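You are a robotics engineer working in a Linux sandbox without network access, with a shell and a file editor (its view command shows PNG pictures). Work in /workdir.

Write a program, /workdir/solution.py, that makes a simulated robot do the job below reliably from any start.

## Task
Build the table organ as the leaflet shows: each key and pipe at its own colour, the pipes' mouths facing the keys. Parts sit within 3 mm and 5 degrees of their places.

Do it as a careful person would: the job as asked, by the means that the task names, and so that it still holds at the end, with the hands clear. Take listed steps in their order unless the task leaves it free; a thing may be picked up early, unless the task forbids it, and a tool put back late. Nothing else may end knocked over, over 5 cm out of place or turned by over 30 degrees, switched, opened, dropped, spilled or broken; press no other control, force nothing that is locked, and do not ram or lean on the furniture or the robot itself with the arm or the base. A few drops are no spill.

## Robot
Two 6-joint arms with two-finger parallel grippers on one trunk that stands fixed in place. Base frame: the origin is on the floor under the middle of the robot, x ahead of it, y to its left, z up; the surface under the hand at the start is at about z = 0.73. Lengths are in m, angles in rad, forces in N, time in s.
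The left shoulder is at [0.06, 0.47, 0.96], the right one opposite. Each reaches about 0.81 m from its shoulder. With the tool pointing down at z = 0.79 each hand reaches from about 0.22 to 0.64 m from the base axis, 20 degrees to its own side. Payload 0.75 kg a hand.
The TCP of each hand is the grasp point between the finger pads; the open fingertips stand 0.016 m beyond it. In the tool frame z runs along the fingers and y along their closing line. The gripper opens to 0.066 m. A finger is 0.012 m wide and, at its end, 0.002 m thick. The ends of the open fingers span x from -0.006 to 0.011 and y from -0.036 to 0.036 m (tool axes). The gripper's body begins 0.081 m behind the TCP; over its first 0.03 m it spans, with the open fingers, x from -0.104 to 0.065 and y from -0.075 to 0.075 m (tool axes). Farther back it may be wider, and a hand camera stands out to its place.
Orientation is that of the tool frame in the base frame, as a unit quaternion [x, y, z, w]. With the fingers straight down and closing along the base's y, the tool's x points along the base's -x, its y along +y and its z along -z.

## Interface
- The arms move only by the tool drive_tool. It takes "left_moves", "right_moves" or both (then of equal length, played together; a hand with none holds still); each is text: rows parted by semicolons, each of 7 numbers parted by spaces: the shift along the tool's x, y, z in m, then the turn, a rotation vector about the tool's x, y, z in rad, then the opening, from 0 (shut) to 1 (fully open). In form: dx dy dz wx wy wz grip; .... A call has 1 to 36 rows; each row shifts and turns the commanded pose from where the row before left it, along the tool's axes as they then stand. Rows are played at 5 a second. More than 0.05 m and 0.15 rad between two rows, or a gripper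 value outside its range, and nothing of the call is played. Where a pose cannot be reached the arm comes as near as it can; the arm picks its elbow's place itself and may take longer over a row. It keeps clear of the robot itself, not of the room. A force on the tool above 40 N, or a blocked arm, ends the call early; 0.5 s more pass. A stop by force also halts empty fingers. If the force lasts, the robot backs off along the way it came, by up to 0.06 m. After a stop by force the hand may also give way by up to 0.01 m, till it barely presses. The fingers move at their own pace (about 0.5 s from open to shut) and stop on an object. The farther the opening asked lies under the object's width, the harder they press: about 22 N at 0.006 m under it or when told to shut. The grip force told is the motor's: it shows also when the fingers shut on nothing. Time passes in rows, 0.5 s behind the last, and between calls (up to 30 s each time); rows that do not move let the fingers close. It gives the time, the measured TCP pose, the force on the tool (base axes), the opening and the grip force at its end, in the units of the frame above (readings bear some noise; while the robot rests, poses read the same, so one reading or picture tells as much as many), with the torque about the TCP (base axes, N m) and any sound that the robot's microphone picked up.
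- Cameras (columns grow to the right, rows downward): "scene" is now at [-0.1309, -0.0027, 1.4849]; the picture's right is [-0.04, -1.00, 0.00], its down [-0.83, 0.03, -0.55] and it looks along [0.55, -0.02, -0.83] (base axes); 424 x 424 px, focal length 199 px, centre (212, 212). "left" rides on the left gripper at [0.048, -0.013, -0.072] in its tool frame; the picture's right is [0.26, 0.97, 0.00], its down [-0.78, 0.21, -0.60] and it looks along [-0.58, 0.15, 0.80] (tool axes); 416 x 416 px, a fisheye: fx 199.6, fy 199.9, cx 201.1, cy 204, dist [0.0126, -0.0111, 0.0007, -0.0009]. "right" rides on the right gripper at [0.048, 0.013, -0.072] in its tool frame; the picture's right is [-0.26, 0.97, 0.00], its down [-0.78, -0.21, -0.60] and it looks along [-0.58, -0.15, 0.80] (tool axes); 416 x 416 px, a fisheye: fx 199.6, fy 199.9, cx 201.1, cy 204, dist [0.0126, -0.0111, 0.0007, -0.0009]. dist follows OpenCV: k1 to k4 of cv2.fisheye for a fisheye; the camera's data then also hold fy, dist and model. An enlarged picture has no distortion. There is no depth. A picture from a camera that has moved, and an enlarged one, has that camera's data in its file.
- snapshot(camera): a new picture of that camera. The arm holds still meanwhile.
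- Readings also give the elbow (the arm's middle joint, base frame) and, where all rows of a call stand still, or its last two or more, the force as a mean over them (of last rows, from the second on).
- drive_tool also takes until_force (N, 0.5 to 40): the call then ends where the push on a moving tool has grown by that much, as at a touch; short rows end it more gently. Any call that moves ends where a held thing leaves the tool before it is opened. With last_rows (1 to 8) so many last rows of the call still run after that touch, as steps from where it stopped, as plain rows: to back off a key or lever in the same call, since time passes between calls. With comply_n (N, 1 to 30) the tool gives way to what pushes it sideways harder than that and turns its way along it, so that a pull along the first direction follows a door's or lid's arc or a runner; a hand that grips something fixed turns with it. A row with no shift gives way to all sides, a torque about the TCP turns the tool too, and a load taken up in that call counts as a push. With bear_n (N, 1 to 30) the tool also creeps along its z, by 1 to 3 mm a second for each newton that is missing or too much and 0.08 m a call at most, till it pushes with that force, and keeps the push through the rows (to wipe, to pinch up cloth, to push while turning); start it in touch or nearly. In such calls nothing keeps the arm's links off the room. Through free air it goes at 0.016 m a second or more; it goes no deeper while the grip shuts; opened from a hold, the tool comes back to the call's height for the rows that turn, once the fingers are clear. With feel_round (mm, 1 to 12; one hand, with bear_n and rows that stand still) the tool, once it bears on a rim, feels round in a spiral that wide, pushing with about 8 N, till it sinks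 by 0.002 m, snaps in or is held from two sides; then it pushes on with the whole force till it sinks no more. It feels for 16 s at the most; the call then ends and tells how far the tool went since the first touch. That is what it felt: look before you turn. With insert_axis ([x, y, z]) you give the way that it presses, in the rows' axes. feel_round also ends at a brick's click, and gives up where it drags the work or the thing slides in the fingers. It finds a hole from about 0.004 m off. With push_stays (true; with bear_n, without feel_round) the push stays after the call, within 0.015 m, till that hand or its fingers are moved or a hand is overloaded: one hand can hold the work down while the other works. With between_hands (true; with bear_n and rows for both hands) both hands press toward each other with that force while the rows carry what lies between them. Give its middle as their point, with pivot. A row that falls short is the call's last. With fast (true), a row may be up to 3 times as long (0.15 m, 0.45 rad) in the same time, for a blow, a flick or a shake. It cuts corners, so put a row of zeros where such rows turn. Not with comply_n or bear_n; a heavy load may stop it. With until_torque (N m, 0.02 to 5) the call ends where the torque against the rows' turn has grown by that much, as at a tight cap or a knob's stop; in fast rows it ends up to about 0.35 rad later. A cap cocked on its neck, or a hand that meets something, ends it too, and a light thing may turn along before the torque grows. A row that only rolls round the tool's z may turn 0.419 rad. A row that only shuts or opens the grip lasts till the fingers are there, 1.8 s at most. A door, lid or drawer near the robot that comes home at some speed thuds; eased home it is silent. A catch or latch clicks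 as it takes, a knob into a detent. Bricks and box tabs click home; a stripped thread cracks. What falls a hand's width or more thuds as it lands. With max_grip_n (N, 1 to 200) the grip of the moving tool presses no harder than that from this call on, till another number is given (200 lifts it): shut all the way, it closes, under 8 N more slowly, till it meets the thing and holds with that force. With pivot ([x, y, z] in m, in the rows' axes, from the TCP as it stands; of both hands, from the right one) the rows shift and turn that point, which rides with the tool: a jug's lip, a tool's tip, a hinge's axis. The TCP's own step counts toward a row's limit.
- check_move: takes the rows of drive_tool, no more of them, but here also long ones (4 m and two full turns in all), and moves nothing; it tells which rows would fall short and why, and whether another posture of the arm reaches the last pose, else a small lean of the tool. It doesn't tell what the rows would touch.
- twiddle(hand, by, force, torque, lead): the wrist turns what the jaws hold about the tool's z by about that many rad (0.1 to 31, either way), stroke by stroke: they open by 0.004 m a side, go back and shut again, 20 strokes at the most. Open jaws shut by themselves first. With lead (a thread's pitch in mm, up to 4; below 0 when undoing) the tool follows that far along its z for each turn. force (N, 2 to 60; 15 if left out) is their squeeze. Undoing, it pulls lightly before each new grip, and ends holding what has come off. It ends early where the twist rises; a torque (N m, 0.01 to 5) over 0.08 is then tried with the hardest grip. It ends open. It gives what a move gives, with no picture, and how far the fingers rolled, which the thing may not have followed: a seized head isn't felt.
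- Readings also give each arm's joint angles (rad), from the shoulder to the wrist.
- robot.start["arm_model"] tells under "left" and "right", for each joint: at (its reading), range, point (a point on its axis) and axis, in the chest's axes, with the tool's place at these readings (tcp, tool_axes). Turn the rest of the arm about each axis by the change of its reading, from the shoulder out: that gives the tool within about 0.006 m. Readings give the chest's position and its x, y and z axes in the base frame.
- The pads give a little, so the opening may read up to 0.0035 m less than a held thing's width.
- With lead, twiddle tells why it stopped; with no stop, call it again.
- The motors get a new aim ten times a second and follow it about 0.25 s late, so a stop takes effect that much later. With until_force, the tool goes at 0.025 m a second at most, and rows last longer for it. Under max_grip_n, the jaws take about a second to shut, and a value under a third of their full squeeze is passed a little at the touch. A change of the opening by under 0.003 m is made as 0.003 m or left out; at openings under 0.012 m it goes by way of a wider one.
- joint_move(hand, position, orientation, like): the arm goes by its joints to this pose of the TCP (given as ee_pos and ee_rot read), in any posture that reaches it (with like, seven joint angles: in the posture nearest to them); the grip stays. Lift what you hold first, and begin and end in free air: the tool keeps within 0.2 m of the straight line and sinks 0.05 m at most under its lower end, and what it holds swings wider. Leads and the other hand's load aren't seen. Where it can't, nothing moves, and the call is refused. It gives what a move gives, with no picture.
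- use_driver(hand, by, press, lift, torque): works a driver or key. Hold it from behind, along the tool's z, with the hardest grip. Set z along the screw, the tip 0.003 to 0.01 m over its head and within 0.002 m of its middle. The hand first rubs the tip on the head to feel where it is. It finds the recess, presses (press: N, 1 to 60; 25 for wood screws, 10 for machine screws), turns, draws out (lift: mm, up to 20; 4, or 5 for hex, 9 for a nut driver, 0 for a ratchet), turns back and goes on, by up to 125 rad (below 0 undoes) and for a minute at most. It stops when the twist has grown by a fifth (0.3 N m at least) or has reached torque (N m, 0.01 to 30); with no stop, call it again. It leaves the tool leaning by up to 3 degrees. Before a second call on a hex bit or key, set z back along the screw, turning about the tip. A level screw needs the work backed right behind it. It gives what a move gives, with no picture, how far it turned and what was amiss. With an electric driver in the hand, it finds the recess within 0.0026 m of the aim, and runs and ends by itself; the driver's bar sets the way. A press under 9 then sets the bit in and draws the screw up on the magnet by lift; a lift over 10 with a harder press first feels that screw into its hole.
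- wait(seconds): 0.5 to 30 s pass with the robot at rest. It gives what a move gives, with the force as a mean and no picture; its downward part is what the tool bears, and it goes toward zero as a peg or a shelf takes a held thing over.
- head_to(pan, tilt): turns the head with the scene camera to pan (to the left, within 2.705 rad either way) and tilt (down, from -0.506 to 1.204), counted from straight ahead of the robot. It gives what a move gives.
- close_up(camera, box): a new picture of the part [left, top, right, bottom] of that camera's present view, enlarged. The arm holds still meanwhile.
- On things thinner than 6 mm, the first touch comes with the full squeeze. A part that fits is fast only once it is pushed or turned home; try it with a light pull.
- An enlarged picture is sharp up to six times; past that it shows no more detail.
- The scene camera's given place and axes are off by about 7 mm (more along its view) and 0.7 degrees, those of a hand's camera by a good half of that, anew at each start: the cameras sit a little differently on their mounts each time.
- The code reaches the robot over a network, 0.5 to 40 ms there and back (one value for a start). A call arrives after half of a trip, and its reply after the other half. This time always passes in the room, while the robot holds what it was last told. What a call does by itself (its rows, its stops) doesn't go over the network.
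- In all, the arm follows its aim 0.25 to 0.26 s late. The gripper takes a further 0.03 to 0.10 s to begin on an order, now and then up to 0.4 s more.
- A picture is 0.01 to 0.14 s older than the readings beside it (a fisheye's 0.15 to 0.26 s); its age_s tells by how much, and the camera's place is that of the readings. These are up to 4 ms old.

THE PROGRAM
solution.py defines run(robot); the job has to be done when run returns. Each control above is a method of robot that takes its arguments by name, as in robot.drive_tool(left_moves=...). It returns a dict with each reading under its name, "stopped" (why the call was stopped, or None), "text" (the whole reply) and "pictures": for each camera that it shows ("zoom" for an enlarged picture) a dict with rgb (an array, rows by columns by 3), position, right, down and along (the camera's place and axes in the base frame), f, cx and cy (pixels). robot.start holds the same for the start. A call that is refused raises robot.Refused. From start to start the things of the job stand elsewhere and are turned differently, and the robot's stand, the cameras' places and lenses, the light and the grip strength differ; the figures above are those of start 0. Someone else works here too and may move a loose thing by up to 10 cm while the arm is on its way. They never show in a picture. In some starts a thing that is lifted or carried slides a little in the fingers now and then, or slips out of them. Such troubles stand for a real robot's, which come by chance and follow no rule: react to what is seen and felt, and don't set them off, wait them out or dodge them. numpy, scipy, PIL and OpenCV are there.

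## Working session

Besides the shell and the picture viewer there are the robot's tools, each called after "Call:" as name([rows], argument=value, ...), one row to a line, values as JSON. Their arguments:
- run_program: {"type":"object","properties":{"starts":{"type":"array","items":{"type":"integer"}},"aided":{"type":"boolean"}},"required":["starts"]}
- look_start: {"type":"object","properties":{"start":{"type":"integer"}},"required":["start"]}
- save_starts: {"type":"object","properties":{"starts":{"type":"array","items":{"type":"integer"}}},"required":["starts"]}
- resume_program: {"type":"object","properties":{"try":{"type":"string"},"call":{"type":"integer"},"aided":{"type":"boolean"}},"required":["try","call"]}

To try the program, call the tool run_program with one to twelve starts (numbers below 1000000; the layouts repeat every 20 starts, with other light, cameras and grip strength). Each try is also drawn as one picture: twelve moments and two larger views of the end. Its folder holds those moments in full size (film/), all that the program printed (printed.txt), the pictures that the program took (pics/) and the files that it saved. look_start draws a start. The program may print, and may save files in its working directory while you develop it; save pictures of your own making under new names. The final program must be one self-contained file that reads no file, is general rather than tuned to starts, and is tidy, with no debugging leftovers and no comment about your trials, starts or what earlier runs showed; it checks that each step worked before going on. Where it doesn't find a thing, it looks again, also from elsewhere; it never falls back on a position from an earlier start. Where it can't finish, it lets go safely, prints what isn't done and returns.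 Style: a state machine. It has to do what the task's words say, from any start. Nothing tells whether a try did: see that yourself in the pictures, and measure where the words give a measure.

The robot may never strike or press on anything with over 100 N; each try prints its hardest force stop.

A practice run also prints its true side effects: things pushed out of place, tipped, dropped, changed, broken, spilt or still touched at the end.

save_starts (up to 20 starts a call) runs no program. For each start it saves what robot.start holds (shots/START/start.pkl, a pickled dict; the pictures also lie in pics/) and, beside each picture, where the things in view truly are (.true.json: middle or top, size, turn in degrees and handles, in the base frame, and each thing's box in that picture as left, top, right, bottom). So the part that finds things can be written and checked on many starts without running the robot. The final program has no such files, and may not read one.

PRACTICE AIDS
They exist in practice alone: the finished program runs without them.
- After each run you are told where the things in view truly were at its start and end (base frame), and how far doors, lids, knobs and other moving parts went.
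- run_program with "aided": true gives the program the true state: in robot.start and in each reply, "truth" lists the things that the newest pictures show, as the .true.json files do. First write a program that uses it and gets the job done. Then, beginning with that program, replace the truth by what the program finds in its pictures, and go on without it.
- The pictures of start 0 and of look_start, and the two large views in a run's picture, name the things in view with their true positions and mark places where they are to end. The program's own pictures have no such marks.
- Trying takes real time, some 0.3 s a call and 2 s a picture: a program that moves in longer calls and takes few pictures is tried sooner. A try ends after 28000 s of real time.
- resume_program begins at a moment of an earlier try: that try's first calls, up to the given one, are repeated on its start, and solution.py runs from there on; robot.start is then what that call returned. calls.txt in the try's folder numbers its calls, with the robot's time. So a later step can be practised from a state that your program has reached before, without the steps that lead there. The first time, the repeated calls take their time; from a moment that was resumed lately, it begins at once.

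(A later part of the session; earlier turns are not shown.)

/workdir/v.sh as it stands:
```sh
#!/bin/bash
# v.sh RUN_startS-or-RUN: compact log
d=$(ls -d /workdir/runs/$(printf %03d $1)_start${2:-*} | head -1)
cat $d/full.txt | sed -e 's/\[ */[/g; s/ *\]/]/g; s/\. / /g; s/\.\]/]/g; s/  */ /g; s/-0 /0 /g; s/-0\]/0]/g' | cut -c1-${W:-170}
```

```bash
cd /workdir && ./build.sh dev/debug.py dev/todo.py && wc -l solution.py && ls parts dev && cat build.sh && cat dev/todo.py | head -30
```

```text
2754 solution.py
dev:
debug.py
job1.py
todo.py
x1.py
x2.py
x3.py

parts:
00_head.py
10_geometry.py
15_build.py
20_parts.py
25_things.py
30_vision.py
40_arm.py
50_scene.py
60_planning.py
70_skills.py
80_job.py
#!/bin/bash
# build.sh [extra files]
cd /workdir; python - "$@" <<'P'
import glob,sys
s='\n\n'.join(open(f).read().rstrip('\n')+'\n' for f in sorted(glob.glob('parts/*.py')))
for f in sys.argv[1:]: s+=open(f).read()
open('solution.py','w').write(s); compile(s,'solution.py','exec')
P
TODO=range(18)
```

```bash
cd /workdir && (OMP_NUM_THREADS=1 timeout 500 python mock.py slip=0.1 3:5 > tmp/m1.txt 2>&1 & OMP_NUM_THREADS=1 timeout 500 python mock.py 9:6 > tmp/m2.txt 2>&1; wait); tail -n 8 tmp/m1.txt tmp/m2.txt
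```

```text
==> tmp/m1.txt <==
3:5 OK calls 1305 92s swaps 9 aside 1 ['slip red key', 'slip orange key', 'slip orange key'] {} 

==> tmp/m2.txt <==
9:6 OK calls 1119 158s swaps 4 aside 3 ['pull [-201.   57.]', 'pull [-201.   57.]', 'pull [-201.   57.]'] {"the pipe rack isn't in the hand as it should be.": 1, "the pink key can't be taken to its place as it is h": 1} 
```

Call:
run_program(starts=[292,293,294,295,296,297,298,299,300,301,302,303])

```text
start 292: the program ran to its end; ended at 1383 s after 1425 calls; force stops 0; side effects: none; picture: runs/048_start292/film.png
truly, at the start (base frame, m): organ wind chest middle [0.526, -0.037, 0.769], turned -89.0 degrees; black key rail middle [0.318, 0.0, 0.748], turned -86.0 degrees; pipe rack board middle [0.38, 0.002, 0.75], turned -90.0 degrees; red organ key middle [0.542, -0.348, 0.738], turned -92.0 degrees; orange organ key middle [0.344, -0.412, 0.738], turned -69.0 degrees; yellow organ key middle [0.582, -0.556, 0.738], turned 53.0 degrees; green organ key middle [0.429, -0.282, 0.738], turned -50.0 degrees; teal organ key middle [0.463, -0.578, 0.738], turned 148.0 degrees; blue organ key middle [0.485, -0.47, 0.738], turned 147.0 degrees; purple organ key middle [0.357, -0.357, 0.738], turned -92.0 degrees; pink organ key middle [0.551, -0.278, 0.738], turned -96.0 degrees; red lipped organ pipe middle [0.604, 0.309, 0.841], turned -66.0 degrees; orange lipped organ pipe middle [0.571, 0.421, 0.833], turned -88.0 degrees; yellow lipped organ pipe middle [0.62, 0.253, 0.825], turned -69.0 degrees; green lipped organ pipe middle [0.587, 0.364, 0.821], turned -54.0 degrees; teal lipped organ pipe middle [0.518, 0.345, 0.815], turned -80.0 degrees
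truly, at the end (base frame, m): organ wind chest middle [0.527, -0.036, 0.769], turned -89.0 degrees; black key rail middle [0.519, -0.037, 0.804], turned -89.0 degrees; pipe rack board middle [0.583, -0.036, 0.806], turned -89.0 degrees; red organ key middle [0.484, 0.09, 0.804], turned -89.0 degrees; orange organ key middle [0.485, 0.053, 0.804], turned -89.0 degrees; yellow organ key middle [0.485, 0.018, 0.804], turned -90.0 degrees; green organ key middle [0.486, -0.019, 0.804], turned -89.0 degrees; teal organ key middle [0.487, -0.055, 0.804], turned -89.0 degrees; blue organ key middle [0.488, -0.091, 0.804], turned -89.0 degrees; purple organ key middle [0.489, -0.127, 0.804], turned -89.0 degrees; pink organ key middle [0.49, -0.163, 0.804], turned -89.0 degrees; red lipped organ pipe middle [0.578, 0.091, 0.891], turned -88.0 degrees; orange lipped organ pipe middle [0.579, 0.055, 0.883], turned -88.0 degrees; yellow lipped organ pipe middle [0.58, 0.019, 0.875], turned -89.0 degrees; green lipped organ pipe middle [0.581, -0.017, 0.872], turned -89.0 degrees; teal lipped organ pipe middle [0.581, -0.054, 0.865], turned -89.0 degrees
Setback: the red key isn't where it was.
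Setback: the green key doesn't go in.
Setback: the red pipe doesn't sit right.
The organ is built.

start 293: the program ran to its end; ended at 1332 s after 1334 calls; force stops 0; side effects: none; picture: runs/048_start293/film.png
truly, at the start (base frame, m): organ wind chest middle [0.461, -0.056, 0.769], turned -90.0 degrees; black key rail middle [0.275, -0.03, 0.748], turned -93.0 degrees; pipe rack board middle [0.335, -0.059, 0.75], turned -90.0 degrees; red organ key middle [0.502, -0.338, 0.738], turned -74.0 degrees; orange organ key middle [0.35, -0.406, 0.738], turned -79.0 degrees; yellow organ key middle [0.547, -0.533, 0.738], turned 140.0 degrees; green organ key middle [0.382, -0.277, 0.738], turned -91.0 degrees; teal organ key middle [0.438, -0.516, 0.738], turned -99.0 degrees; blue organ key middle [0.483, -0.387, 0.738], turned -93.0 degrees; purple organ key middle [0.325, -0.347, 0.738], turned -82.0 degrees; pink organ key middle [0.545, -0.281, 0.738], turned -78.0 degrees; red lipped organ pipe middle [0.585, 0.275, 0.841], turned -56.0 degrees; orange lipped organ pipe middle [0.533, 0.379, 0.833], turned -78.0 degrees; yellow lipped organ pipe middle [0.61, 0.223, 0.825], turned -59.0 degrees; green lipped organ pipe middle [0.559, 0.327, 0.821], turned -44.0 degrees; teal lipped organ pipe middle [0.494, 0.295, 0.815], turned -70.0 degrees
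truly, at the end (base frame, m): organ wind chest middle [0.461, -0.056, 0.769], turned -90.0 degrees; black key rail middle [0.453, -0.055, 0.805], turned -90.0 degrees; pipe rack board middle [0.517, -0.056, 0.806], turned -90.0 degrees; red organ key middle [0.42, 0.07, 0.804], turned -89.0 degrees; orange organ key middle [0.42, 0.035, 0.804], turned -90.0 degrees; yellow organ key middle [0.422, -0.001, 0.804], turned -90.0 degrees; green organ key middle [0.42, -0.038, 0.804], turned -90.0 degrees; teal organ key middle [0.422, -0.073, 0.804], turned -91.0 degrees; blue organ key middle [0.421, -0.109, 0.804], turned -90.0 degrees; purple organ key middle [0.421, -0.146, 0.804], turned -90.0 degrees; pink organ key middle [0.422, -0.182, 0.804], turned -90.0 degrees; red lipped organ pipe middle [0.516, 0.07, 0.891], turned -90.0 degrees; orange lipped organ pipe middle [0.516, 0.034, 0.883], turned -90.0 degrees; yellow lipped organ pipe middle [0.516, -0.002, 0.875], turned -90.0 degrees; green lipped organ pipe middle [0.516, -0.038, 0.872], turned -90.0 degrees; teal lipped organ pipe middle [0.516, -0.074, 0.865], turned -91.0 degrees
Setback: the pipe rack isn't where it was.
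The organ is built.

start 294: the program ran to its end; ended at 2198 s after 2108 calls; force stops 1, the hardest at 40 N; side effects: none; picture: runs/048_start294/film.png
truly, at the start (base frame, m): organ wind chest middle [0.551, 0.0, 0.769], turned 156.0 degrees; black key rail middle [0.24, 0.034, 0.748], turned -92.0 degrees; pipe rack board middle [0.299, -0.08, 0.75], turned -92.0 degrees; red organ key middle [0.464, -0.342, 0.738], turned -96.0 degrees; orange organ key middle [0.25, -0.441, 0.738], turned 176.0 degrees; yellow organ key middle [0.457, -0.453, 0.738], turned 95.0 degrees; green organ key middle [0.275, -0.28, 0.738], turned -84.0 degrees; teal organ key middle [0.441, -0.534, 0.738], turned 73.0 degrees; blue organ key middle [0.432, -0.397, 0.738], turned -89.0 degrees; purple organ key middle [0.247, -0.326, 0.738], turned -91.0 degrees; pink organ key middle [0.375, -0.218, 0.738], turned -30.0 degrees; red lipped organ pipe middle [0.401, 0.301, 0.841], turned -70.0 degrees; orange lipped organ pipe middle [0.377, 0.415, 0.833], turned -92.0 degrees; yellow lipped organ pipe middle [0.414, 0.244, 0.825], turned -73.0 degrees; green lipped organ pipe middle [0.39, 0.357, 0.821], turned -58.0 degrees; teal lipped organ pipe middle [0.319, 0.343, 0.815], turned -84.0 degrees
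truly, at the end (base frame, m): organ wind chest middle [0.494, 0.012, 0.769], turned 158.0 degrees; black key rail middle [0.497, 0.02, 0.829], turned 157.0 degrees; pipe rack board middle [0.473, -0.04, 0.806], turned 158.0 degrees; red organ key middle [0.627, 0.002, 0.804], turned 158.0 degrees; orange organ key middle [0.594, 0.016, 0.804], turned 158.0 degrees; yellow organ key middle [0.561, 0.029, 0.804], turned 158.0 degrees; green organ key middle [0.526, 0.043, 0.804], turned 157.0 degrees; teal organ key middle [0.494, 0.057, 0.804], turned 158.0 degrees; blue organ key middle [0.46, 0.07, 0.804], turned 158.0 degrees; purple organ key middle [0.426, 0.083, 0.804], turned 158.0 degrees; pink organ key middle [0.393, 0.098, 0.804], turned 158.0 degrees; red lipped organ pipe middle [0.588, -0.088, 0.891], turned 157.0 degrees; orange lipped organ pipe middle [0.557, -0.072, 0.883], turned 158.0 degrees; yellow lipped organ pipe middle [0.523, -0.059, 0.875], turned 157.0 degrees; green lipped organ pipe middle [0.491, -0.045, 0.872], turned 158.0 degrees; teal lipped organ pipe middle [0.457, -0.032, 0.865], turned 157.0 degrees
Setback: the red key can't be taken to its place as it is held.
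Setback: the right arm was stopped: stopped (right hand): the held thing left the tool; the commanded pose is now the measured one.
Setback: the right arm was stopped: stopped (right hand): the force on the tool passed its limit at 40 N (the readings are from after the stop); the c
Setback: the left arm was stopped: stopped in row 8 (left hand): the held thing left the tool; the commanded pose is now the measured one.
Setback: the key rail isn't where it was.
Setback: the key rail isn't where it was.
Setback: no hand can reach the key rail.
Setback: the key rail doesn't sit right.
Setback: no hand can reach the key rail.
Setback: no hand can reach the key rail.
Setback: the key rail isn't where it was.
Setback: the red pipe doesn't sit right.
Not in place: key rail, red pipe.

start 295: the program ran to its end; ended at 1273 s after 1350 calls; force stops 0; side effects: none; picture: runs/048_start295/film.png
truly, at the start (base frame, m): organ wind chest middle [0.469, 0.015, 0.769], turned -90.0 degrees; black key rail middle [0.273, 0.045, 0.748], turned -89.0 degrees; pipe rack board middle [0.346, -0.025, 0.75], turned -91.0 degrees; red organ key middle [0.504, -0.297, 0.738], turned -93.0 degrees; orange organ key middle [0.342, -0.362, 0.738], turned -64.0 degrees; yellow organ key middle [0.573, -0.452, 0.738], turned -130.0 degrees; green organ key middle [0.309, -0.233, 0.738], turned -75.0 degrees; teal organ key middle [0.436, -0.507, 0.738], turned -51.0 degrees; blue organ key middle [0.596, -0.283, 0.738], turned -177.0 degrees; purple organ key middle [0.378, -0.297, 0.738], turned -83.0 degrees; pink organ key middle [0.502, -0.222, 0.738], turned -113.0 degrees; red lipped organ pipe middle [0.598, 0.343, 0.841], turned -68.0 degrees; orange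 lipped organ pipe middle [0.569, 0.456, 0.833], turned -90.0 degrees; yellow lipped organ pipe middle [0.612, 0.287, 0.825], turned -71.0 degrees; green lipped organ pipe middle [0.584, 0.399, 0.821], turned -56.0 degrees; teal lipped organ pipe middle [0.514, 0.382, 0.815], turned -82.0 degrees
truly, at the end (base frame, m): organ wind chest middle [0.469, 0.015, 0.769], turned -90.0 degrees; black key rail middle [0.461, 0.014, 0.805], turned 90.0 degrees; pipe rack board middle [0.525, 0.014, 0.806], turned -91.0 degrees; red organ key middle [0.43, 0.141, 0.804], turned -91.0 degrees; orange organ key middle [0.43, 0.106, 0.804], turned -91.0 degrees; yellow organ key middle [0.429, 0.068, 0.804], turned -90.0 degrees; green organ key middle [0.428, 0.033, 0.804], turned -91.0 degrees; teal organ key middle [0.428, -0.003, 0.804], turned -91.0 degrees; blue organ key middle [0.428, -0.04, 0.804], turned -91.0 degrees; purple organ key middle [0.428, -0.075, 0.804], turned -91.0 degrees; pink organ key middle [0.428, -0.112, 0.804], turned -90.0 degrees; red lipped organ pipe middle [0.525, 0.14, 0.891], turned -91.0 degrees; orange lipped organ pipe middle [0.525, 0.104, 0.883], turned -90.0 degrees; yellow lipped organ pipe middle [0.524, 0.068, 0.875], turned -91.0 degrees; green lipped organ pipe middle [0.524, 0.032, 0.872], turned -90.0 degrees; teal lipped organ pipe middle [0.523, -0.004, 0.865], turned -91.0 degrees
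Setback: the red key can't be taken to its place as it is held.
The organ is built.

start 296: the program ran to its end; ended at 1267 s after 1345 calls; force stops 0; side effects: none; picture: runs/048_start296/film.png
truly, at the start (base frame, m): organ wind chest middle [0.482, 0.014, 0.769], turned -83.0 degrees; black key rail middle [0.255, -0.033, 0.748], turned -89.0 degrees; pipe rack board middle [0.322, -0.031, 0.75], turned -91.0 degrees; red organ key middle [0.487, -0.298, 0.738], turned -86.0 degrees; orange organ key middle [0.397, -0.391, 0.738], turned -172.0 degrees; yellow organ key middle [0.561, -0.487, 0.738], turned 5.0 degrees; green organ key middle [0.311, -0.24, 0.738], turned -86.0 degrees; teal organ key middle [0.302, -0.416, 0.738], turned -165.0 degrees; blue organ key middle [0.507, -0.359, 0.738], turned -105.0 degrees; purple organ key middle [0.334, -0.293, 0.738], turned -84.0 degrees; pink organ key middle [0.467, -0.217, 0.738], turned -94.0 degrees; red lipped organ pipe middle [0.488, 0.344, 0.841], turned -73.0 degrees; orange lipped organ pipe middle [0.47, 0.46, 0.833], turned -95.0 degrees; yellow lipped organ pipe middle [0.496, 0.287, 0.825], turned -76.0 degrees; green lipped organ pipe middle [0.479, 0.402, 0.821], turned -61.0 degrees; teal lipped organ pipe middle [0.408, 0.391, 0.815], turned -87.0 degrees
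truly, at the end (base frame, m): organ wind chest middle [0.482, 0.014, 0.769], turned -83.0 degrees; black key rail middle [0.474, 0.013, 0.805], turned -83.0 degrees; pipe rack board middle [0.538, 0.021, 0.806], turned -83.0 degrees; red organ key middle [0.426, 0.135, 0.804], turned -83.0 degrees; orange organ key middle [0.43, 0.098, 0.804], turned -83.0 degrees; yellow organ key middle [0.436, 0.064, 0.804], turned -83.0 degrees; green organ key middle [0.44, 0.027, 0.804], turned -82.0 degrees; teal organ key middle [0.445, -0.008, 0.804], turned -83.0 degrees; blue organ key middle [0.449, -0.044, 0.804], turned -83.0 degrees; purple organ key middle [0.453, -0.08, 0.804], turned -83.0 degrees; pink organ key middle [0.458, -0.115, 0.804], turned -83.0 degrees; red lipped organ pipe middle [0.521, 0.145, 0.891], turned -83.0 degrees; orange lipped organ pipe middle [0.525, 0.111, 0.883], turned -82.0 degrees; yellow lipped organ pipe middle [0.529, 0.075, 0.875], turned -82.0 degrees; green lipped organ pipe middle [0.534, 0.039, 0.872], turned -83.0 degrees; teal lipped organ pipe middle [0.538, 0.003, 0.865], turned -83.0 degrees
Setback: the red key can't be taken to its place as it is held.
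Setback: the orange key doesn't go in.
The organ is built.

start 297: the program ran to its end; ended at 1247 s after 1313 calls; force stops 0; side effects: none; picture: runs/048_start297/film.png
truly, at the start (base frame, m): organ wind chest middle [0.441, -0.097, 0.769], turned -88.0 degrees; black key rail middle [0.24, -0.09, 0.748], turned -89.0 degrees; pipe rack board middle [0.299, -0.12, 0.75], turned -89.0 degrees; red organ key middle [0.477, -0.391, 0.738], turned -80.0 degrees; orange organ key middle [0.345, -0.51, 0.738], turned -96.0 degrees; yellow organ key middle [0.476, -0.53, 0.738], turned -108.0 degrees; green organ key middle [0.288, -0.335, 0.738], turned -96.0 degrees; teal organ key middle [0.23, -0.453, 0.738], turned -17.0 degrees; blue organ key middle [0.465, -0.46, 0.738], turned -65.0 degrees; purple organ key middle [0.354, -0.413, 0.738], turned -112.0 degrees; pink organ key middle [0.466, -0.325, 0.738], turned -106.0 degrees; red lipped organ pipe middle [0.36, 0.249, 0.841], turned -64.0 degrees; orange lipped organ pipe middle [0.325, 0.36, 0.833], turned -86.0 degrees; yellow lipped organ pipe middle [0.377, 0.193, 0.825], turned -67.0 degrees; green lipped organ pipe middle [0.342, 0.304, 0.821], turned -52.0 degrees; teal lipped organ pipe middle [0.273, 0.282, 0.815], turned -78.0 degrees
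truly, at the end (base frame, m): organ wind chest middle [0.441, -0.097, 0.769], turned -88.0 degrees; black key rail middle [0.433, -0.096, 0.805], turned -88.0 degrees; pipe rack board middle [0.497, -0.095, 0.806], turned 92.0 degrees; red organ key middle [0.395, 0.028, 0.804], turned -88.0 degrees; orange organ key middle [0.396, -0.009, 0.804], turned -88.0 degrees; yellow organ key middle [0.398, -0.044, 0.804], turned -87.0 degrees; green organ key middle [0.4, -0.08, 0.804], turned -88.0 degrees; teal organ key middle [0.402, -0.116, 0.804], turned -87.0 degrees; blue organ key middle [0.403, -0.152, 0.804], turned -88.0 degrees; purple organ key middle [0.404, -0.187, 0.804], turned -88.0 degrees; pink organ key middle [0.406, -0.223, 0.804], turned -88.0 degrees; red lipped organ pipe middle [0.49, 0.031, 0.891], turned -87.0 degrees; orange lipped organ pipe middle [0.492, -0.005, 0.883], turned -87.0 degrees; yellow lipped organ pipe middle [0.493, -0.041, 0.875], turned -88.0 degrees; green lipped organ pipe middle [0.495, -0.077, 0.872], turned -88.0 degrees; teal lipped organ pipe middle [0.496, -0.112, 0.865], turned -88.0 degrees
Setback: the orange pipe doesn't sit right.
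Setback: the red pipe doesn't sit right.
The organ is built.

start 298: the program ran to its end; ended at 1432 s after 1403 calls; force stops 0; side effects: none; picture: runs/048_start298/film.png
truly, at the start (base frame, m): organ wind chest middle [0.529, -0.015, 0.769], turned -176.0 degrees; black key rail middle [0.215, 0.072, 0.748], turned -89.0 degrees; pipe rack board middle [0.302, -0.027, 0.75], turned -95.0 degrees; red organ key middle [0.549, -0.377, 0.738], turned 10.0 degrees; orange organ key middle [0.246, -0.388, 0.738], turned -117.0 degrees; yellow organ key middle [0.423, -0.531, 0.738], turned -125.0 degrees; green organ key middle [0.269, -0.292, 0.738], turned -134.0 degrees; teal organ key middle [0.313, -0.526, 0.738], turned 21.0 degrees; blue organ key middle [0.443, -0.394, 0.738], turned -73.0 degrees; purple organ key middle [0.392, -0.333, 0.738], turned 96.0 degrees; pink organ key middle [0.45, -0.236, 0.738], turned -125.0 degrees; red lipped organ pipe middle [0.548, 0.216, 0.841], turned -57.0 degrees; orange lipped organ pipe middle [0.5, 0.322, 0.833], turned -79.0 degrees; yellow lipped organ pipe middle [0.573, 0.163, 0.825], turned -60.0 degrees; green lipped organ pipe middle [0.524, 0.268, 0.821], turned -45.0 degrees; teal lipped organ pipe middle [0.459, 0.239, 0.815], turned -71.0 degrees
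truly, at the end (base frame, m): organ wind chest middle [0.431, -0.018, 0.769], turned 170.0 degrees; black key rail middle [0.433, -0.01, 0.805], turned -10.0 degrees; pipe rack board middle [0.421, -0.072, 0.806], turned 170.0 degrees; red organ key middle [0.562, -0.002, 0.804], turned 169.0 degrees; orange organ key middle [0.527, 0.006, 0.804], turned 169.0 degrees; yellow organ key middle [0.492, 0.011, 0.804], turned 169.0 degrees; green organ key middle [0.456, 0.019, 0.804], turned 169.0 degrees; teal organ key middle [0.42, 0.025, 0.804], turned 170.0 degrees; blue organ key middle [0.386, 0.032, 0.804], turned 169.0 degrees; purple organ key middle [0.35, 0.038, 0.804], turned 170.0 degrees; pink organ key middle [0.315, 0.045, 0.804], turned 169.0 degrees; red lipped organ pipe middle [0.545, -0.094, 0.891], turned 170.0 degrees; orange lipped organ pipe middle [0.51, -0.088, 0.883], turned 169.0 degrees; yellow lipped organ pipe middle [0.474, -0.081, 0.875], turned 170.0 degrees; green lipped organ pipe middle [0.439, -0.074, 0.872], turned 170.0 degrees; teal lipped organ pipe middle [0.403, -0.068, 0.865], turned 170.0 degrees
Setback: the red pipe doesn't sit right.
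Setback: the red pipe doesn't sit right.
The organ is built.

start 299: the program ran to its end; ended at 1433 s after 1517 calls; force stops 0; side effects: none; picture: runs/048_start299/film.png
truly, at the start (base frame, m): organ wind chest middle [0.484, 0.017, 0.769], turned -88.0 degrees; black key rail middle [0.249, -0.061, 0.748], turned -90.0 degrees; pipe rack board middle [0.298, 0.025, 0.75], turned -91.0 degrees; red organ key middle [0.601, -0.286, 0.738], turned -5.0 degrees; orange organ key middle [0.312, -0.347, 0.738], turned -110.0 degrees; yellow organ key middle [0.544, -0.481, 0.738], turned 125.0 degrees; green organ key middle [0.365, -0.218, 0.738], turned 100.0 degrees; teal organ key middle [0.324, -0.402, 0.738], turned 89.0 degrees; blue organ key middle [0.547, -0.392, 0.738], turned -124.0 degrees; purple organ key middle [0.428, -0.335, 0.738], turned -105.0 degrees; pink organ key middle [0.475, -0.246, 0.738], turned 93.0 degrees; red lipped organ pipe middle [0.512, 0.322, 0.841], turned -75.0 degrees; orange lipped organ pipe middle [0.497, 0.438, 0.833], turned -97.0 degrees; yellow lipped organ pipe middle [0.52, 0.265, 0.825], turned -78.0 degrees; green lipped organ pipe middle [0.505, 0.379, 0.821], turned -63.0 degrees; teal lipped organ pipe middle [0.433, 0.371, 0.815], turned -89.0 degrees
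truly, at the end (base frame, m): organ wind chest middle [0.484, 0.016, 0.769], turned -88.0 degrees; black key rail middle [0.477, 0.015, 0.805], turned -88.0 degrees; pipe rack board middle [0.54, 0.018, 0.806], turned -88.0 degrees; red organ key middle [0.44, 0.141, 0.804], turned -88.0 degrees; orange organ key middle [0.442, 0.104, 0.804], turned -88.0 degrees; yellow organ key middle [0.443, 0.068, 0.804], turned -88.0 degrees; green organ key middle [0.444, 0.032, 0.804], turned -88.0 degrees; teal organ key middle [0.446, -0.004, 0.804], turned -87.0 degrees; blue organ key middle [0.447, -0.039, 0.804], turned -88.0 degrees; purple organ key middle [0.447, -0.076, 0.804], turned -88.0 degrees; pink organ key middle [0.449, -0.111, 0.804], turned -88.0 degrees; red lipped organ pipe middle [0.534, 0.144, 0.891], turned -88.0 degrees; orange lipped organ pipe middle [0.536, 0.108, 0.883], turned -88.0 degrees; yellow lipped organ pipe middle [0.537, 0.072, 0.875], turned -88.0 degrees; green lipped organ pipe middle [0.538, 0.036, 0.872], turned -88.0 degrees; teal lipped organ pipe middle [0.54, 0.0, 0.865], turned -88.0 degrees
Setback: the red key can't be taken to its place as it is held.
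Setback: the yellow key doesn't go in.
Setback: the red pipe doesn't sit right.
The organ is built.

start 300: the program ran to its end; ended at 1215 s after 1282 calls; force stops 0; side effects: none; picture: runs/048_start300/film.png
truly, at the start (base frame, m): organ wind chest middle [0.497, -0.026, 0.769], turned 87.0 degrees; black key rail middle [0.271, 0.009, 0.748], turned -91.0 degrees; pipe rack board middle [0.358, -0.001, 0.75], turned -95.0 degrees; red organ key middle [0.597, -0.285, 0.738], turned -168.0 degrees; orange organ key middle [0.373, -0.339, 0.738], turned -80.0 degrees; yellow organ key middle [0.498, -0.514, 0.738], turned -172.0 degrees; green organ key middle [0.317, -0.236, 0.738], turned -97.0 degrees; teal organ key middle [0.336, -0.468, 0.738], turned -174.0 degrees; blue organ key middle [0.466, -0.332, 0.738], turned 154.0 degrees; purple organ key middle [0.333, -0.287, 0.738], turned -88.0 degrees; pink organ key middle [0.488, -0.251, 0.738], turned -85.0 degrees; red lipped organ pipe middle [0.448, 0.271, 0.841], turned -81.0 degrees; orange lipped organ pipe middle [0.445, 0.388, 0.833], turned -103.0 degrees; yellow lipped organ pipe middle [0.449, 0.213, 0.825], turned -84.0 degrees; green lipped organ pipe middle [0.447, 0.329, 0.821], turned -69.0 degrees; teal lipped organ pipe middle [0.374, 0.328, 0.815], turned -95.0 degrees
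truly, at the end (base frame, m): organ wind chest middle [0.498, -0.025, 0.769], turned 87.0 degrees; black key rail middle [0.506, -0.025, 0.805], turned -93.0 degrees; pipe rack board middle [0.442, -0.023, 0.806], turned -93.0 degrees; red organ key middle [0.532, -0.153, 0.804], turned 87.0 degrees; orange organ key middle [0.518, -0.256, 0.754], turned 77.0 degrees; yellow organ key middle [0.536, -0.082, 0.804], turned 87.0 degrees; green organ key middle [0.536, -0.046, 0.804], turned 88.0 degrees; teal organ key middle [0.539, -0.009, 0.804], turned 88.0 degrees; blue organ key middle [0.54, 0.027, 0.804], turned 87.0 degrees; purple organ key middle [0.541, 0.063, 0.804], turned 87.0 degrees; pink organ key middle [0.487, -0.249, 0.738], turned -95.0 degrees; red lipped organ pipe middle [0.438, -0.149, 0.891], turned 87.0 degrees; orange lipped organ pipe middle [0.439, -0.113, 0.883], turned 87.0 degrees; yellow lipped organ pipe middle [0.44, -0.077, 0.875], turned 87.0 degrees; green lipped organ pipe middle [0.443, -0.041, 0.872], turned 87.0 degrees; teal lipped organ pipe middle [0.444, -0.005, 0.865], turned 87.0 degrees
Setback: the right arm was stopped: stopped (right hand): the held thing left the tool; the commanded pose is now the measured one.
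Setback: the pink key can't be moved out of the way.
Setback: the pink key can't be moved out of the way.
Setback: the pink key can't be moved out of the way.
Setback: the pink key can't be moved out of the way.
Setback: the pink key can't be moved out of the way.
Setback: the pink key can't be moved out of the way.
Setback: the pink key can't be moved out of the way.
Setback: the orange key can't be moved out of the way.
Setback: the orange key can't be moved out of the way.
Setback: the orange key can't be moved out of the way.
Setback: the orange key can't be moved out of the way.
Not in place: orange key, pink key.

start 301: the program ran to its end; ended at 1340 s after 1391 calls; force stops 0; side effects: none; picture: runs/048_start301/film.png
truly, at the start (base frame, m): organ wind chest middle [0.45, -0.051, 0.769], turned -89.0 degrees; black key rail middle [0.225, 0.056, 0.748], turned -91.0 degrees; pipe rack board middle [0.282, 0.026, 0.75], turned -92.0 degrees; red organ key middle [0.457, -0.342, 0.738], turned -75.0 degrees; orange organ key middle [0.286, -0.421, 0.738], turned -82.0 degrees; yellow organ key middle [0.483, -0.553, 0.738], turned 108.0 degrees; green organ key middle [0.249, -0.194, 0.738], turned -91.0 degrees; teal organ key middle [0.303, -0.5, 0.738], turned 90.0 degrees; blue organ key middle [0.435, -0.399, 0.738], turned -101.0 degrees; purple organ key middle [0.33, -0.268, 0.738], turned -84.0 degrees; pink organ key middle [0.451, -0.284, 0.738], turned -105.0 degrees; red lipped organ pipe middle [0.517, 0.313, 0.841], turned -54.0 degrees; orange lipped organ pipe middle [0.463, 0.415, 0.833], turned -76.0 degrees; yellow lipped organ pipe middle [0.545, 0.262, 0.825], turned -57.0 degrees; green lipped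 organ pipe middle [0.49, 0.364, 0.821], turned -42.0 degrees; teal lipped organ pipe middle [0.426, 0.33, 0.815], turned -68.0 degrees
truly, at the end (base frame, m): organ wind chest middle [0.449, -0.051, 0.769], turned -89.0 degrees; black key rail middle [0.442, -0.051, 0.805], turned -89.0 degrees; pipe rack board middle [0.506, -0.049, 0.806], turned -89.0 degrees; red organ key middle [0.407, 0.075, 0.804], turned -89.0 degrees; orange organ key middle [0.407, 0.039, 0.804], turned -89.0 degrees; yellow organ key middle [0.408, 0.002, 0.804], turned -89.0 degrees; green organ key middle [0.409, -0.034, 0.804], turned -89.0 degrees; teal organ key middle [0.411, -0.069, 0.804], turned -89.0 degrees; blue organ key middle [0.41, -0.106, 0.804], turned -89.0 degrees; purple organ key middle [0.411, -0.141, 0.804], turned -89.0 degrees; pink organ key middle [0.412, -0.178, 0.804], turned -89.0 degrees; red lipped organ pipe middle [0.502, 0.077, 0.891], turned -88.0 degrees; orange lipped organ pipe middle [0.502, 0.041, 0.883], turned -89.0 degrees; yellow lipped organ pipe middle [0.502, 0.005, 0.875], turned -88.0 degrees; green lipped organ pipe middle [0.504, -0.031, 0.872], turned -89.0 degrees; teal lipped organ pipe middle [0.504, -0.067, 0.865], turned -89.0 degrees
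Setback: the red key doesn't go in.
Setback: the red key doesn't go in.
Setback: the red key doesn't go in.
Setback: the right hand has met something.
The organ is built.

start 302: the program ran to its end; ended at 1335 s after 1404 calls; force stops 0; side effects: none; picture: runs/048_start302/film.png
truly, at the start (base frame, m): organ wind chest middle [0.482, 0.022, 0.769], turned -92.0 degrees; black key rail middle [0.259, 0.022, 0.748], turned -91.0 degrees; pipe rack board middle [0.342, 0.027, 0.75], turned -85.0 degrees; red organ key middle [0.532, -0.27, 0.738], turned -80.0 degrees; orange organ key middle [0.461, -0.406, 0.738], turned -96.0 degrees; yellow organ key middle [0.515, -0.485, 0.738], turned -178.0 degrees; green organ key middle [0.362, -0.231, 0.738], turned -106.0 degrees; teal organ key middle [0.278, -0.462, 0.738], turned 36.0 degrees; blue organ key middle [0.506, -0.341, 0.738], turned -114.0 degrees; purple organ key middle [0.378, -0.33, 0.738], turned -81.0 degrees; pink organ key middle [0.477, -0.203, 0.738], turned -100.0 degrees; red lipped organ pipe middle [0.549, 0.339, 0.841], turned -65.0 degrees; orange lipped organ pipe middle [0.515, 0.451, 0.833], turned -87.0 degrees; yellow lipped organ pipe middle [0.567, 0.284, 0.825], turned -68.0 degrees; green lipped organ pipe middle [0.532, 0.395, 0.821], turned -53.0 degrees; teal lipped organ pipe middle [0.463, 0.374, 0.815], turned -79.0 degrees
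truly, at the end (base frame, m): organ wind chest middle [0.482, 0.022, 0.769], turned -92.0 degrees; black key rail middle [0.475, 0.022, 0.805], turned -92.0 degrees; pipe rack board middle [0.539, 0.02, 0.806], turned -92.0 degrees; red organ key middle [0.448, 0.15, 0.804], turned -92.0 degrees; orange organ key middle [0.446, 0.113, 0.804], turned -92.0 degrees; yellow organ key middle [0.444, 0.077, 0.804], turned -92.0 degrees; green organ key middle [0.444, 0.042, 0.804], turned -93.0 degrees; teal organ key middle [0.441, 0.005, 0.804], turned -92.0 degrees; blue organ key middle [0.441, -0.031, 0.804], turned -92.0 degrees; purple organ key middle [0.439, -0.066, 0.804], turned -93.0 degrees; pink organ key middle [0.439, -0.103, 0.804], turned -92.0 degrees; red lipped organ pipe middle [0.542, 0.145, 0.891], turned -92.0 degrees; orange lipped organ pipe middle [0.54, 0.11, 0.883], turned -93.0 degrees; yellow lipped organ pipe middle [0.539, 0.074, 0.875], turned -92.0 degrees; green lipped organ pipe middle [0.538, 0.038, 0.872], turned -92.0 degrees; teal lipped organ pipe middle [0.537, 0.002, 0.865], turned -92.0 degrees
Setback: the red key can't be taken to its place as it is held.
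Setback: the orange key can't be taken to its place as it is held.
Setback: the yellow key isn't where it was.
Setback: the green key doesn't go in.
Setback: the pink key doesn't go in.
The organ is built.

start 303: the program ran to its end; ended at 1291 s after 1358 calls; force stops 0; side effects: none; picture: runs/048_start303/film.png
truly, at the start (base frame, m): organ wind chest middle [0.487, 0.013, 0.769], turned -91.0 degrees; black key rail middle [0.278, -0.01, 0.748], turned -89.0 degrees; pipe rack board middle [0.358, 0.013, 0.75], turned -90.0 degrees; red organ key middle [0.454, -0.296, 0.738], turned -92.0 degrees; orange organ key middle [0.347, -0.377, 0.738], turned -63.0 degrees; yellow organ key middle [0.491, -0.453, 0.738], turned 158.0 degrees; green organ key middle [0.325, -0.222, 0.738], turned 110.0 degrees; teal organ key middle [0.286, -0.492, 0.738], turned 144.0 degrees; blue organ key middle [0.562, -0.329, 0.738], turned -117.0 degrees; purple organ key middle [0.301, -0.294, 0.738], turned -73.0 degrees; pink organ key middle [0.562, -0.229, 0.738], turned 3.0 degrees; red lipped organ pipe middle [0.471, 0.332, 0.841], turned -74.0 degrees; orange lipped organ pipe middle [0.455, 0.448, 0.833], turned -96.0 degrees; yellow lipped organ pipe middle [0.479, 0.275, 0.825], turned -77.0 degrees; green lipped organ pipe middle [0.463, 0.389, 0.821], turned -62.0 degrees; teal lipped organ pipe middle [0.391, 0.38, 0.815], turned -88.0 degrees
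truly, at the end (base frame, m): organ wind chest middle [0.487, 0.013, 0.769], turned -91.0 degrees; black key rail middle [0.48, 0.014, 0.805], turned -91.0 degrees; pipe rack board middle [0.544, 0.012, 0.806], turned -91.0 degrees; red organ key middle [0.449, 0.14, 0.804], turned -91.0 degrees; orange organ key middle [0.449, 0.103, 0.804], turned -91.0 degrees; yellow organ key middle [0.449, 0.068, 0.804], turned -91.0 degrees; green organ key middle [0.449, 0.031, 0.804], turned -91.0 degrees; teal organ key middle [0.447, -0.004, 0.804], turned -91.0 degrees; blue organ key middle [0.446, -0.041, 0.804], turned -91.0 degrees; purple organ key middle [0.447, -0.076, 0.804], turned -91.0 degrees; pink organ key middle [0.447, -0.113, 0.804], turned -91.0 degrees; red lipped organ pipe middle [0.544, 0.139, 0.891], turned -91.0 degrees; orange lipped organ pipe middle [0.543, 0.103, 0.883], turned -90.0 degrees; yellow lipped organ pipe middle [0.543, 0.066, 0.875], turned -91.0 degrees; green lipped organ pipe middle [0.543, 0.03, 0.872], turned -90.0 degrees; teal lipped organ pipe middle [0.542, -0.006, 0.865], turned -91.0 degrees
The organ is built.
```

```bash
cd /workdir && cat v2.sh; ./v2.sh 48 300 | head -90
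```

```text
#!/bin/bash
# v2.sh RUN START: terse log
W=400 /workdir/v.sh $1 $2 | grep -vE "^ [0-9]+ \[|onchest.*[0-9] $" | sed -E 's/ q\[[^]]*\]//g; s/ cost/ c/g; s/tip//g; s/right \[/R[/g; s/left \[/L[/g; s/; the commanded pose.*//; s/ x\[[^]]* (-?)[0-9.]+\]/ x\1/g; s/gap/g/g; s/joint_move it found.*//; s/ off \[.*//' | cut -c1-${W:-130}
 nofit 16 red key 0.36 23
 nofit 16 blue key 0.45 34
 nofit 16 blue key 0.43 33
 nofit 16 green pipe 0.45 42
 nofit 16 green pipe 0.33 37
 nofit 16 blue key 0.45 34
 nofit 16 blue key 0.43 33
survey [16] missing [] chest [512.23 -21.11] 87.4
calibrated [69] [array([-17., -4., 1., 37., 13., -2]), array([4., -1., -2., -15., 6., 16])] [array([-2.5, -1.1, 0.4, -0.4, 2.3, 4.
 nofit 75 yellow pipe 0.30 35
 nofit 75 yellow pipe 0.42 30
survey [75] missing [] chest [496.43 -25.63] 87.5
[78 82s] red key: R[0 -32 6] z[0 -0.2 -1] x- g16 c0.47
 closed [94] w19.2
 next [97] R[0 -33 6] z[0 -0.2 -1] x- g14 c0.30
[120 121s] orange key: R[0 32 5] z[0 0 -1] x g16 c0.10
 closed [135] w18.9
 next [138] R[0 33 4] z[0 0 -1] x g9 c0.40
 STOPPED 139 joint_move stopped (right hand): the held thing left the tool
Setback: the right arm was stopped: stopped (right hand): the held thing left the tool
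 nofit 148 orange key 0.38 20
 nofit 148 orange key 0.49 23
 nofit 148 orange key 0.45 28
 found 148 orange key [524 -266 740] [37 0 90] 0.90 [0 0 0 0 -0.27 -0.49 -0.91 -0.92]
survey [148] missing [] chest [496.42 -25.62] 87.5
 near 158 orange key facing 0.08
 examined orange key [0 0 0 0 -0.27 -0.49 -1.83 -1.87]
Setback: the pink key can't be moved out of the way.
survey [166] missing [] chest [496.42 -25.62] 87.5
 near 176 orange key facing 0.08
 nofit 176 orange key 0.34 24
 examined orange key [0 0 0 0 -0.27 -0.49 -2.57 -2.71]
Setback: the pink key can't be moved out of the way.
survey [186] missing [] chest [496.43 -25.62] 87.5
 near 195 orange key facing 0.08
 nofit 195 orange key 0.33 23
 examined orange key [0 0 0 0 -0.27 -0.49 -3.23 -3.57]
Setback: the pink key can't be moved out of the way.
survey [204] missing [] chest [496.42 -25.62] 87.5
 near 214 orange key facing 0.08
 nofit 214 orange key 0.33 23
 examined orange key [0 0 0 0 -0.27 -0.49 -3.91 -4.43]
Setback: the pink key can't be moved out of the way.
survey [222] missing [] chest [496.42 -25.62] 87.5
 near 231 orange key facing 0.07
 examined orange key [0 0 0 0 -0.27 -0.49 -4.59 -5.3]
Setback: the pink key can't be moved out of the way.
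survey [240] missing [] chest [496.43 -25.62] 87.5
 near 250 orange key facing 0.08
 examined orange key [0 0 0 0 -0.27 -0.49 -5.55 -6.23]
Setback: the pink key can't be moved out of the way.
survey [258] missing [] chest [496.42 -25.62] 87.5
 near 267 orange key facing 0.08
 nofit 267 orange key 0.33 23
 examined orange key [0 0 0 0 -0.27 -0.49 -6.49 -7.14]
Setback: the pink key can't be moved out of the way.
survey [275] missing [] chest [496.41 -25.62] 87.5
[278 288s] yellow key: R[0 10 7] z[0 -0.4 -0.9] x g16 c0.11
 closed [292] w18.9
 next [295] R[0 10 7] z[0 -0.4 -0.9] x g9 c0.35
[323 329s] green key: R[0 10 7] z[0 -0.4 -0.9] x g16 c0.14
 closed [337] w18.9
 next [340] R[0 10 7] z[0 -0.4 -0.9] x g9 c0.38
[374 373s] teal key: R[0 32 7] z[0 -0.6 -0.8] x g16 c0.22
 closed [386] w18.9
 next [389] R[0 33 8] z[0 -0.6 -0.8] x g9 c0.60
[418 410s] blue key: R[0 32 8] z[0 -0.7 -0.7] x- g16 c0.50
 closed [432] w18.9
 next [435] R[0 31 7] z[0 -0.7 -0.7] x- g9 c1.80
[463 448s] purple key: R[0 -14 7] z[0 0.4 -0.9] x- g16 c0.94
 closed [477] w19.2
 next [480] R[0 -14 6] z[0 0.4 -0.9] x- g14 c0.41 | L[0 32 8] z[0 -0.7 -0.7] x g14 c0.00
 closed [499] w18.9
 next [507] L[0 32 9] z[0 -0.7 -0.7] x g9 c0.65
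Setback: the orange key can't be moved out of the way.
survey [546] missing [] chest [496.38 -25.62] 87.5
Setback: the orange key can't be moved out of the way.
survey [552] missing [] chest [496.39 -25.62] 87.5
Setback: the orange key can't be moved out of the way.
survey [558] missing [] chest [496.38 -25.62] 87.5
Setback: the orange key can't be moved out of the way.
survey [564] missing [] chest [496.38 -25.62] 87.5
Setback: the orange key can't be moved out of the way.
survey [570] missing [] chest [496.38 -25.62] 87.5
Setback: the orange key can't be moved out of the way.
survey [576] missing [] chest [496.38 -25.62] 87.5
Setback: the orange key can't be moved out of the way.
survey [582] missing [] chest [496.38 -25.63] 87.5
Setback: the orange key can't be moved out of the way.
survey [588] missing [] chest [496.37 -25.62] 87.5
```

```bash
cd /workdir && cat parts/80_job.py
```

```text
# ---------------------------------------------------------------- the job

MOST_SETBACKS = 8
MOST_PULLS = 4
MOST_STATES = 1000
CHEST_TOP = Boxes.of(((-0.16, -0.06, 0), (0.16, 0.06, 0.04)))


class Job:
    """The state machine. Each state does one step and returns the next state, or None at the end."""

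    def __init__(self, robot):
        self.robot, self.worker = robot, Worker(robot)
        self.scene, self.planner = self.worker.scene, self.worker.planner
        self.part = self.placer = None
        self.lane, self.sought, self.inspected, self.pulls = Boxes(), set(), 0, 0
        self.setbacks = {part: 0 for part in self.scene.parts + [None]}

    @property
    def arm(self):
        """The arm that holds a part, or None."""
        return next((arm for arm in self.scene.arms if arm.part), None)

    def run(self):
        state = self.begin
        for _ in range(MOST_STATES):
            try:
                state = state()
            except (Trouble, self.robot.Refused, ValueError) as trouble:
                self.count(trouble)
                state = self.regain if isinstance(trouble, Astray) else self.recover
            if state is None or self.setbacks[None] >= MOST_SETBACKS:
                break
        self.leave()

    def count(self, trouble):
        """Books a setback on the part at hand, or on the whole job once that part has been given up."""
        print(f"Setback: {trouble}.")
        if self.setbacks[self.part] > MOST_SETBACKS:
            self.part = None
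        self.setbacks[self.part] += 1
        self.worker.shun()

    def open(self, thing):
        """Whether a thing hasn't been given up."""
        return self.setbacks.get(thing, 0) < MOST_SETBACKS

    def begin(self):
        self.scene.aim_head()
        return self.survey

    def survey(self):
        """Finds everything with the head's camera, the hands out of its way."""
        scene = self.scene
        for arm in scene.arms:
            self.worker.park(arm)
        view = scene.overview()
        scene.mark_deck(view)
        scene.check(view)
        scene.search(view)
        if scene.chest.T is None:
            self.worker.look_around()
        if scene.chest.T is None:
            raise Trouble("the chest isn't to be seen")
        scene.mark_clutter(view)
        if not scene.calibrated:
            return self.calibrate
        if self.arm:
            return self.carry
        return self.look_around if any(thing is self.part or thing not in self.sought for thing in scene.missing()) else self.arrange

    def calibrate(self):
        self.worker.calibrate()
        self.scene.mark_table(self.scene.overview())
        for thing in self.scene.loose()[1:]:
            thing.T = None
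        return self.survey

    def look_around(self):
        self.sought = set(self.scene.missing())
        self.worker.look_around()
        return self.arrange

    def arrange(self):
        """Pulls the chest nearer if a place on it is out of reach, after laying aside what is in its way."""
        chest, self.lane = self.scene.chest, Boxes()
        slots_free = not any(part.kind == "bridge" for part in self.scene.riders(chest))
        pull = slots_free and self.pulls < MOST_PULLS and self.planner.pull()
        if not pull or self.setbacks[None] > MOST_SETBACKS / 2:
            return self.choose
        self.part = None
        self.lane = sum((chest.shape.boxes.moved(between(pull[0].T, pull[1].T, t)) for t in (0.3, 0.6, 1.0)), Boxes())
        for blocker in self.planner.lying_in(self.lane):
            return self.clear_away(blocker)
        self.pulls += 1
        self.worker.pull_chest(*pull)
        return self.survey

    def clear_away(self, blocker):
        self.worker.pick(self.planner.aside_hold(blocker, self.lane), blocker)
        return self.lay_aside

    def choose(self):
        """Takes up the next part in the leaflet's order. Each finished step of the leaflet is inspected first."""
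        parts, self.worker.trying = self.scene.parts, None
        upheld = all(part.seat is not None or self.open(part) for part in parts if part.name == "pipe rack")
        todo = [part for part in parts if part.seat is None and self.open(part) and (upheld or part.kind != "pipe")]
        self.part, step = (todo[0], todo[0].step) if todo else (None, parts[-1].step + 1)
        if step > self.inspected:
            return self.inspect
        self.inspected = step
        pipes = [part for part in todo if part.step == step and part.kind == "pipe"]
        if pipes and all(pipe.T is not None for pipe in pipes):
            self.part = next((pipe for pipe in pipes if pipe.handled), None) or self.planner.first_pipe(pipes)
        if self.part and self.part.T is None:
            self.part.not_at.clear()
            self.part.handled |= self.setbacks[self.part] > 1
            raise Trouble(f"the {self.part.name} isn't to be seen")
        return self.part and self.fetch

    def fetch(self):
        """Picks the part up, or what is in its way. A pipe that merely leans in its holes is set upright instead."""
        scene, part = self.scene, self.part
        known, view = len(scene.missing()), scene.overview()
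        scene.check(view)
        if len(scene.missing()) > known:
            return self.survey
        for stray in self.planner.lying_in(CHEST_TOP.moved(scene.chest.T), part) if self.setbacks[part] < MOST_SETBACKS / 2 else ():
            if not leaning(stray, inv(scene.chest.T) @ stray.T) and self.planner.picks(stray):
                return self.clear_away(stray)
        self.worker.examine(part)
        leans = leaning(part, inv(scene.chest.T) @ part.T)
        if leans and self.setbacks[part] < MOST_SETBACKS - 2:
            for hold in self.planner.touches(part):
                self.placer = hold.arm
                self.worker.straighten(hold, part)
                return self.verify
        picks = self.planner.picks(part)
        if not picks:
            self.lane = part.boxes().grown(0.04)
            for blocker in self.planner.lying_in(self.lane, part):
                if self.planner.picks(part, blocker):
                    return self.clear_away(blocker)
            picks = self.planner.picks(part, slack=0.7)
        if not picks:
            if not leans:
                scene.rule_out(view, part)
            raise Trouble(f"no hand can reach the {part.name}")
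        self.worker.pick(self.planner.first_hold(part, picks), part)
        return self.carry

    def carry(self):
        """Sets the held part in its place, or passes it to the hand that can."""
        arm = self.arm
        if arm.part is not self.part or not self.open(self.part) or arm.planned.leans:
            return self.lay_aside
        plan = self.planner.next_holds(arm)
        if not plan:
            self.count(f"the {self.part.name} can't be taken to its place as it is held")
            return self.lay_aside
        if len(plan) == 2:
            self.worker.hand_over(*plan)
            return self.carry
        self.placer = arm
        self.worker.place(plan[0])
        return self.verify

    def verify(self):
        """Checks that the part that was let go sits in its place."""
        scene, worker, part = self.scene, self.worker, self.part
        _, D = worker.find_on_chest(scene.hand_view(self.placer), part)
        if part.unsure or not in_place(part, D):
            worker.park(self.placer)
            D = worker.confirm(part, *worker.find_on_chest(scene.head_view(apply(scene.chest.T, ORGAN)), part))
        self.record(part, D)
        return self.choose

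    def record(self, part, D):
        part.T = None if D is None else self.scene.chest.T @ D
        part.seat = D if in_place(part, D) else None
        if part.seat is None:
            raise Trouble(f"the {part.name} doesn't sit right")

    def recover(self):
        """After a setback: goes on with what is still in a hand, else looks at the table anew."""
        self.regain()
        return self.carry if self.arm else self.survey

    def regain(self):
        """Takes the hands clear, and looks at the table anew."""
        for arm in sorted(self.scene.arms, key=lambda a: a.part is not None):
            arm.settle()
            if arm.part and arm.width < EMPTY_GRIP:
                arm.part.T = arm.part = None
            arm.unlock()
            self.worker.withdraw(arm)
        return self.survey

    def lay_aside(self):
        """Puts down a part that is in the way, is held askew or won't go into its place."""
        self.worker.set_down(self.arm, self.lane)
        return self.survey

    def inspect(self):
        """Looks the organ over with the hands clear. A part that has come out of its place is taken up again."""
        scene, worker = self.scene, self.worker
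        for arm in scene.arms:
            worker.park(arm)
        view = scene.head_view(apply(scene.chest.T, ORGAN))
        seated = [part for part in scene.parts if part.seat is not None]
        free = [part for part in seated if self.open(part) and not any(other.locks(part) for other in seated)]
        for self.part, sighting in [(part, worker.find_on_chest(view, part)) for part in free if scene.in_sight(view, part)]:
            if not in_place(self.part, sighting[1]):
                self.record(self.part, worker.confirm(self.part, *sighting))
        self.inspected += 1
        return self.choose

    def leave(self):
        """Frees the hands as gently as may be, takes them clear and tells what isn't done."""
        for arm in self.scene.arms:
            try:
                if arm.part:
                    self.worker.let_down(arm)
                self.worker.park(arm)
            except (Trouble, self.robot.Refused) as trouble:
                print(f"Setback: {trouble}.")
        undone = [part.name for part in self.scene.parts if part.seat is None]
        print("Not in place: " + ", ".join(undone) + "." if undone else "The organ is built.")


def run(robot):
    Job(robot).run()
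```

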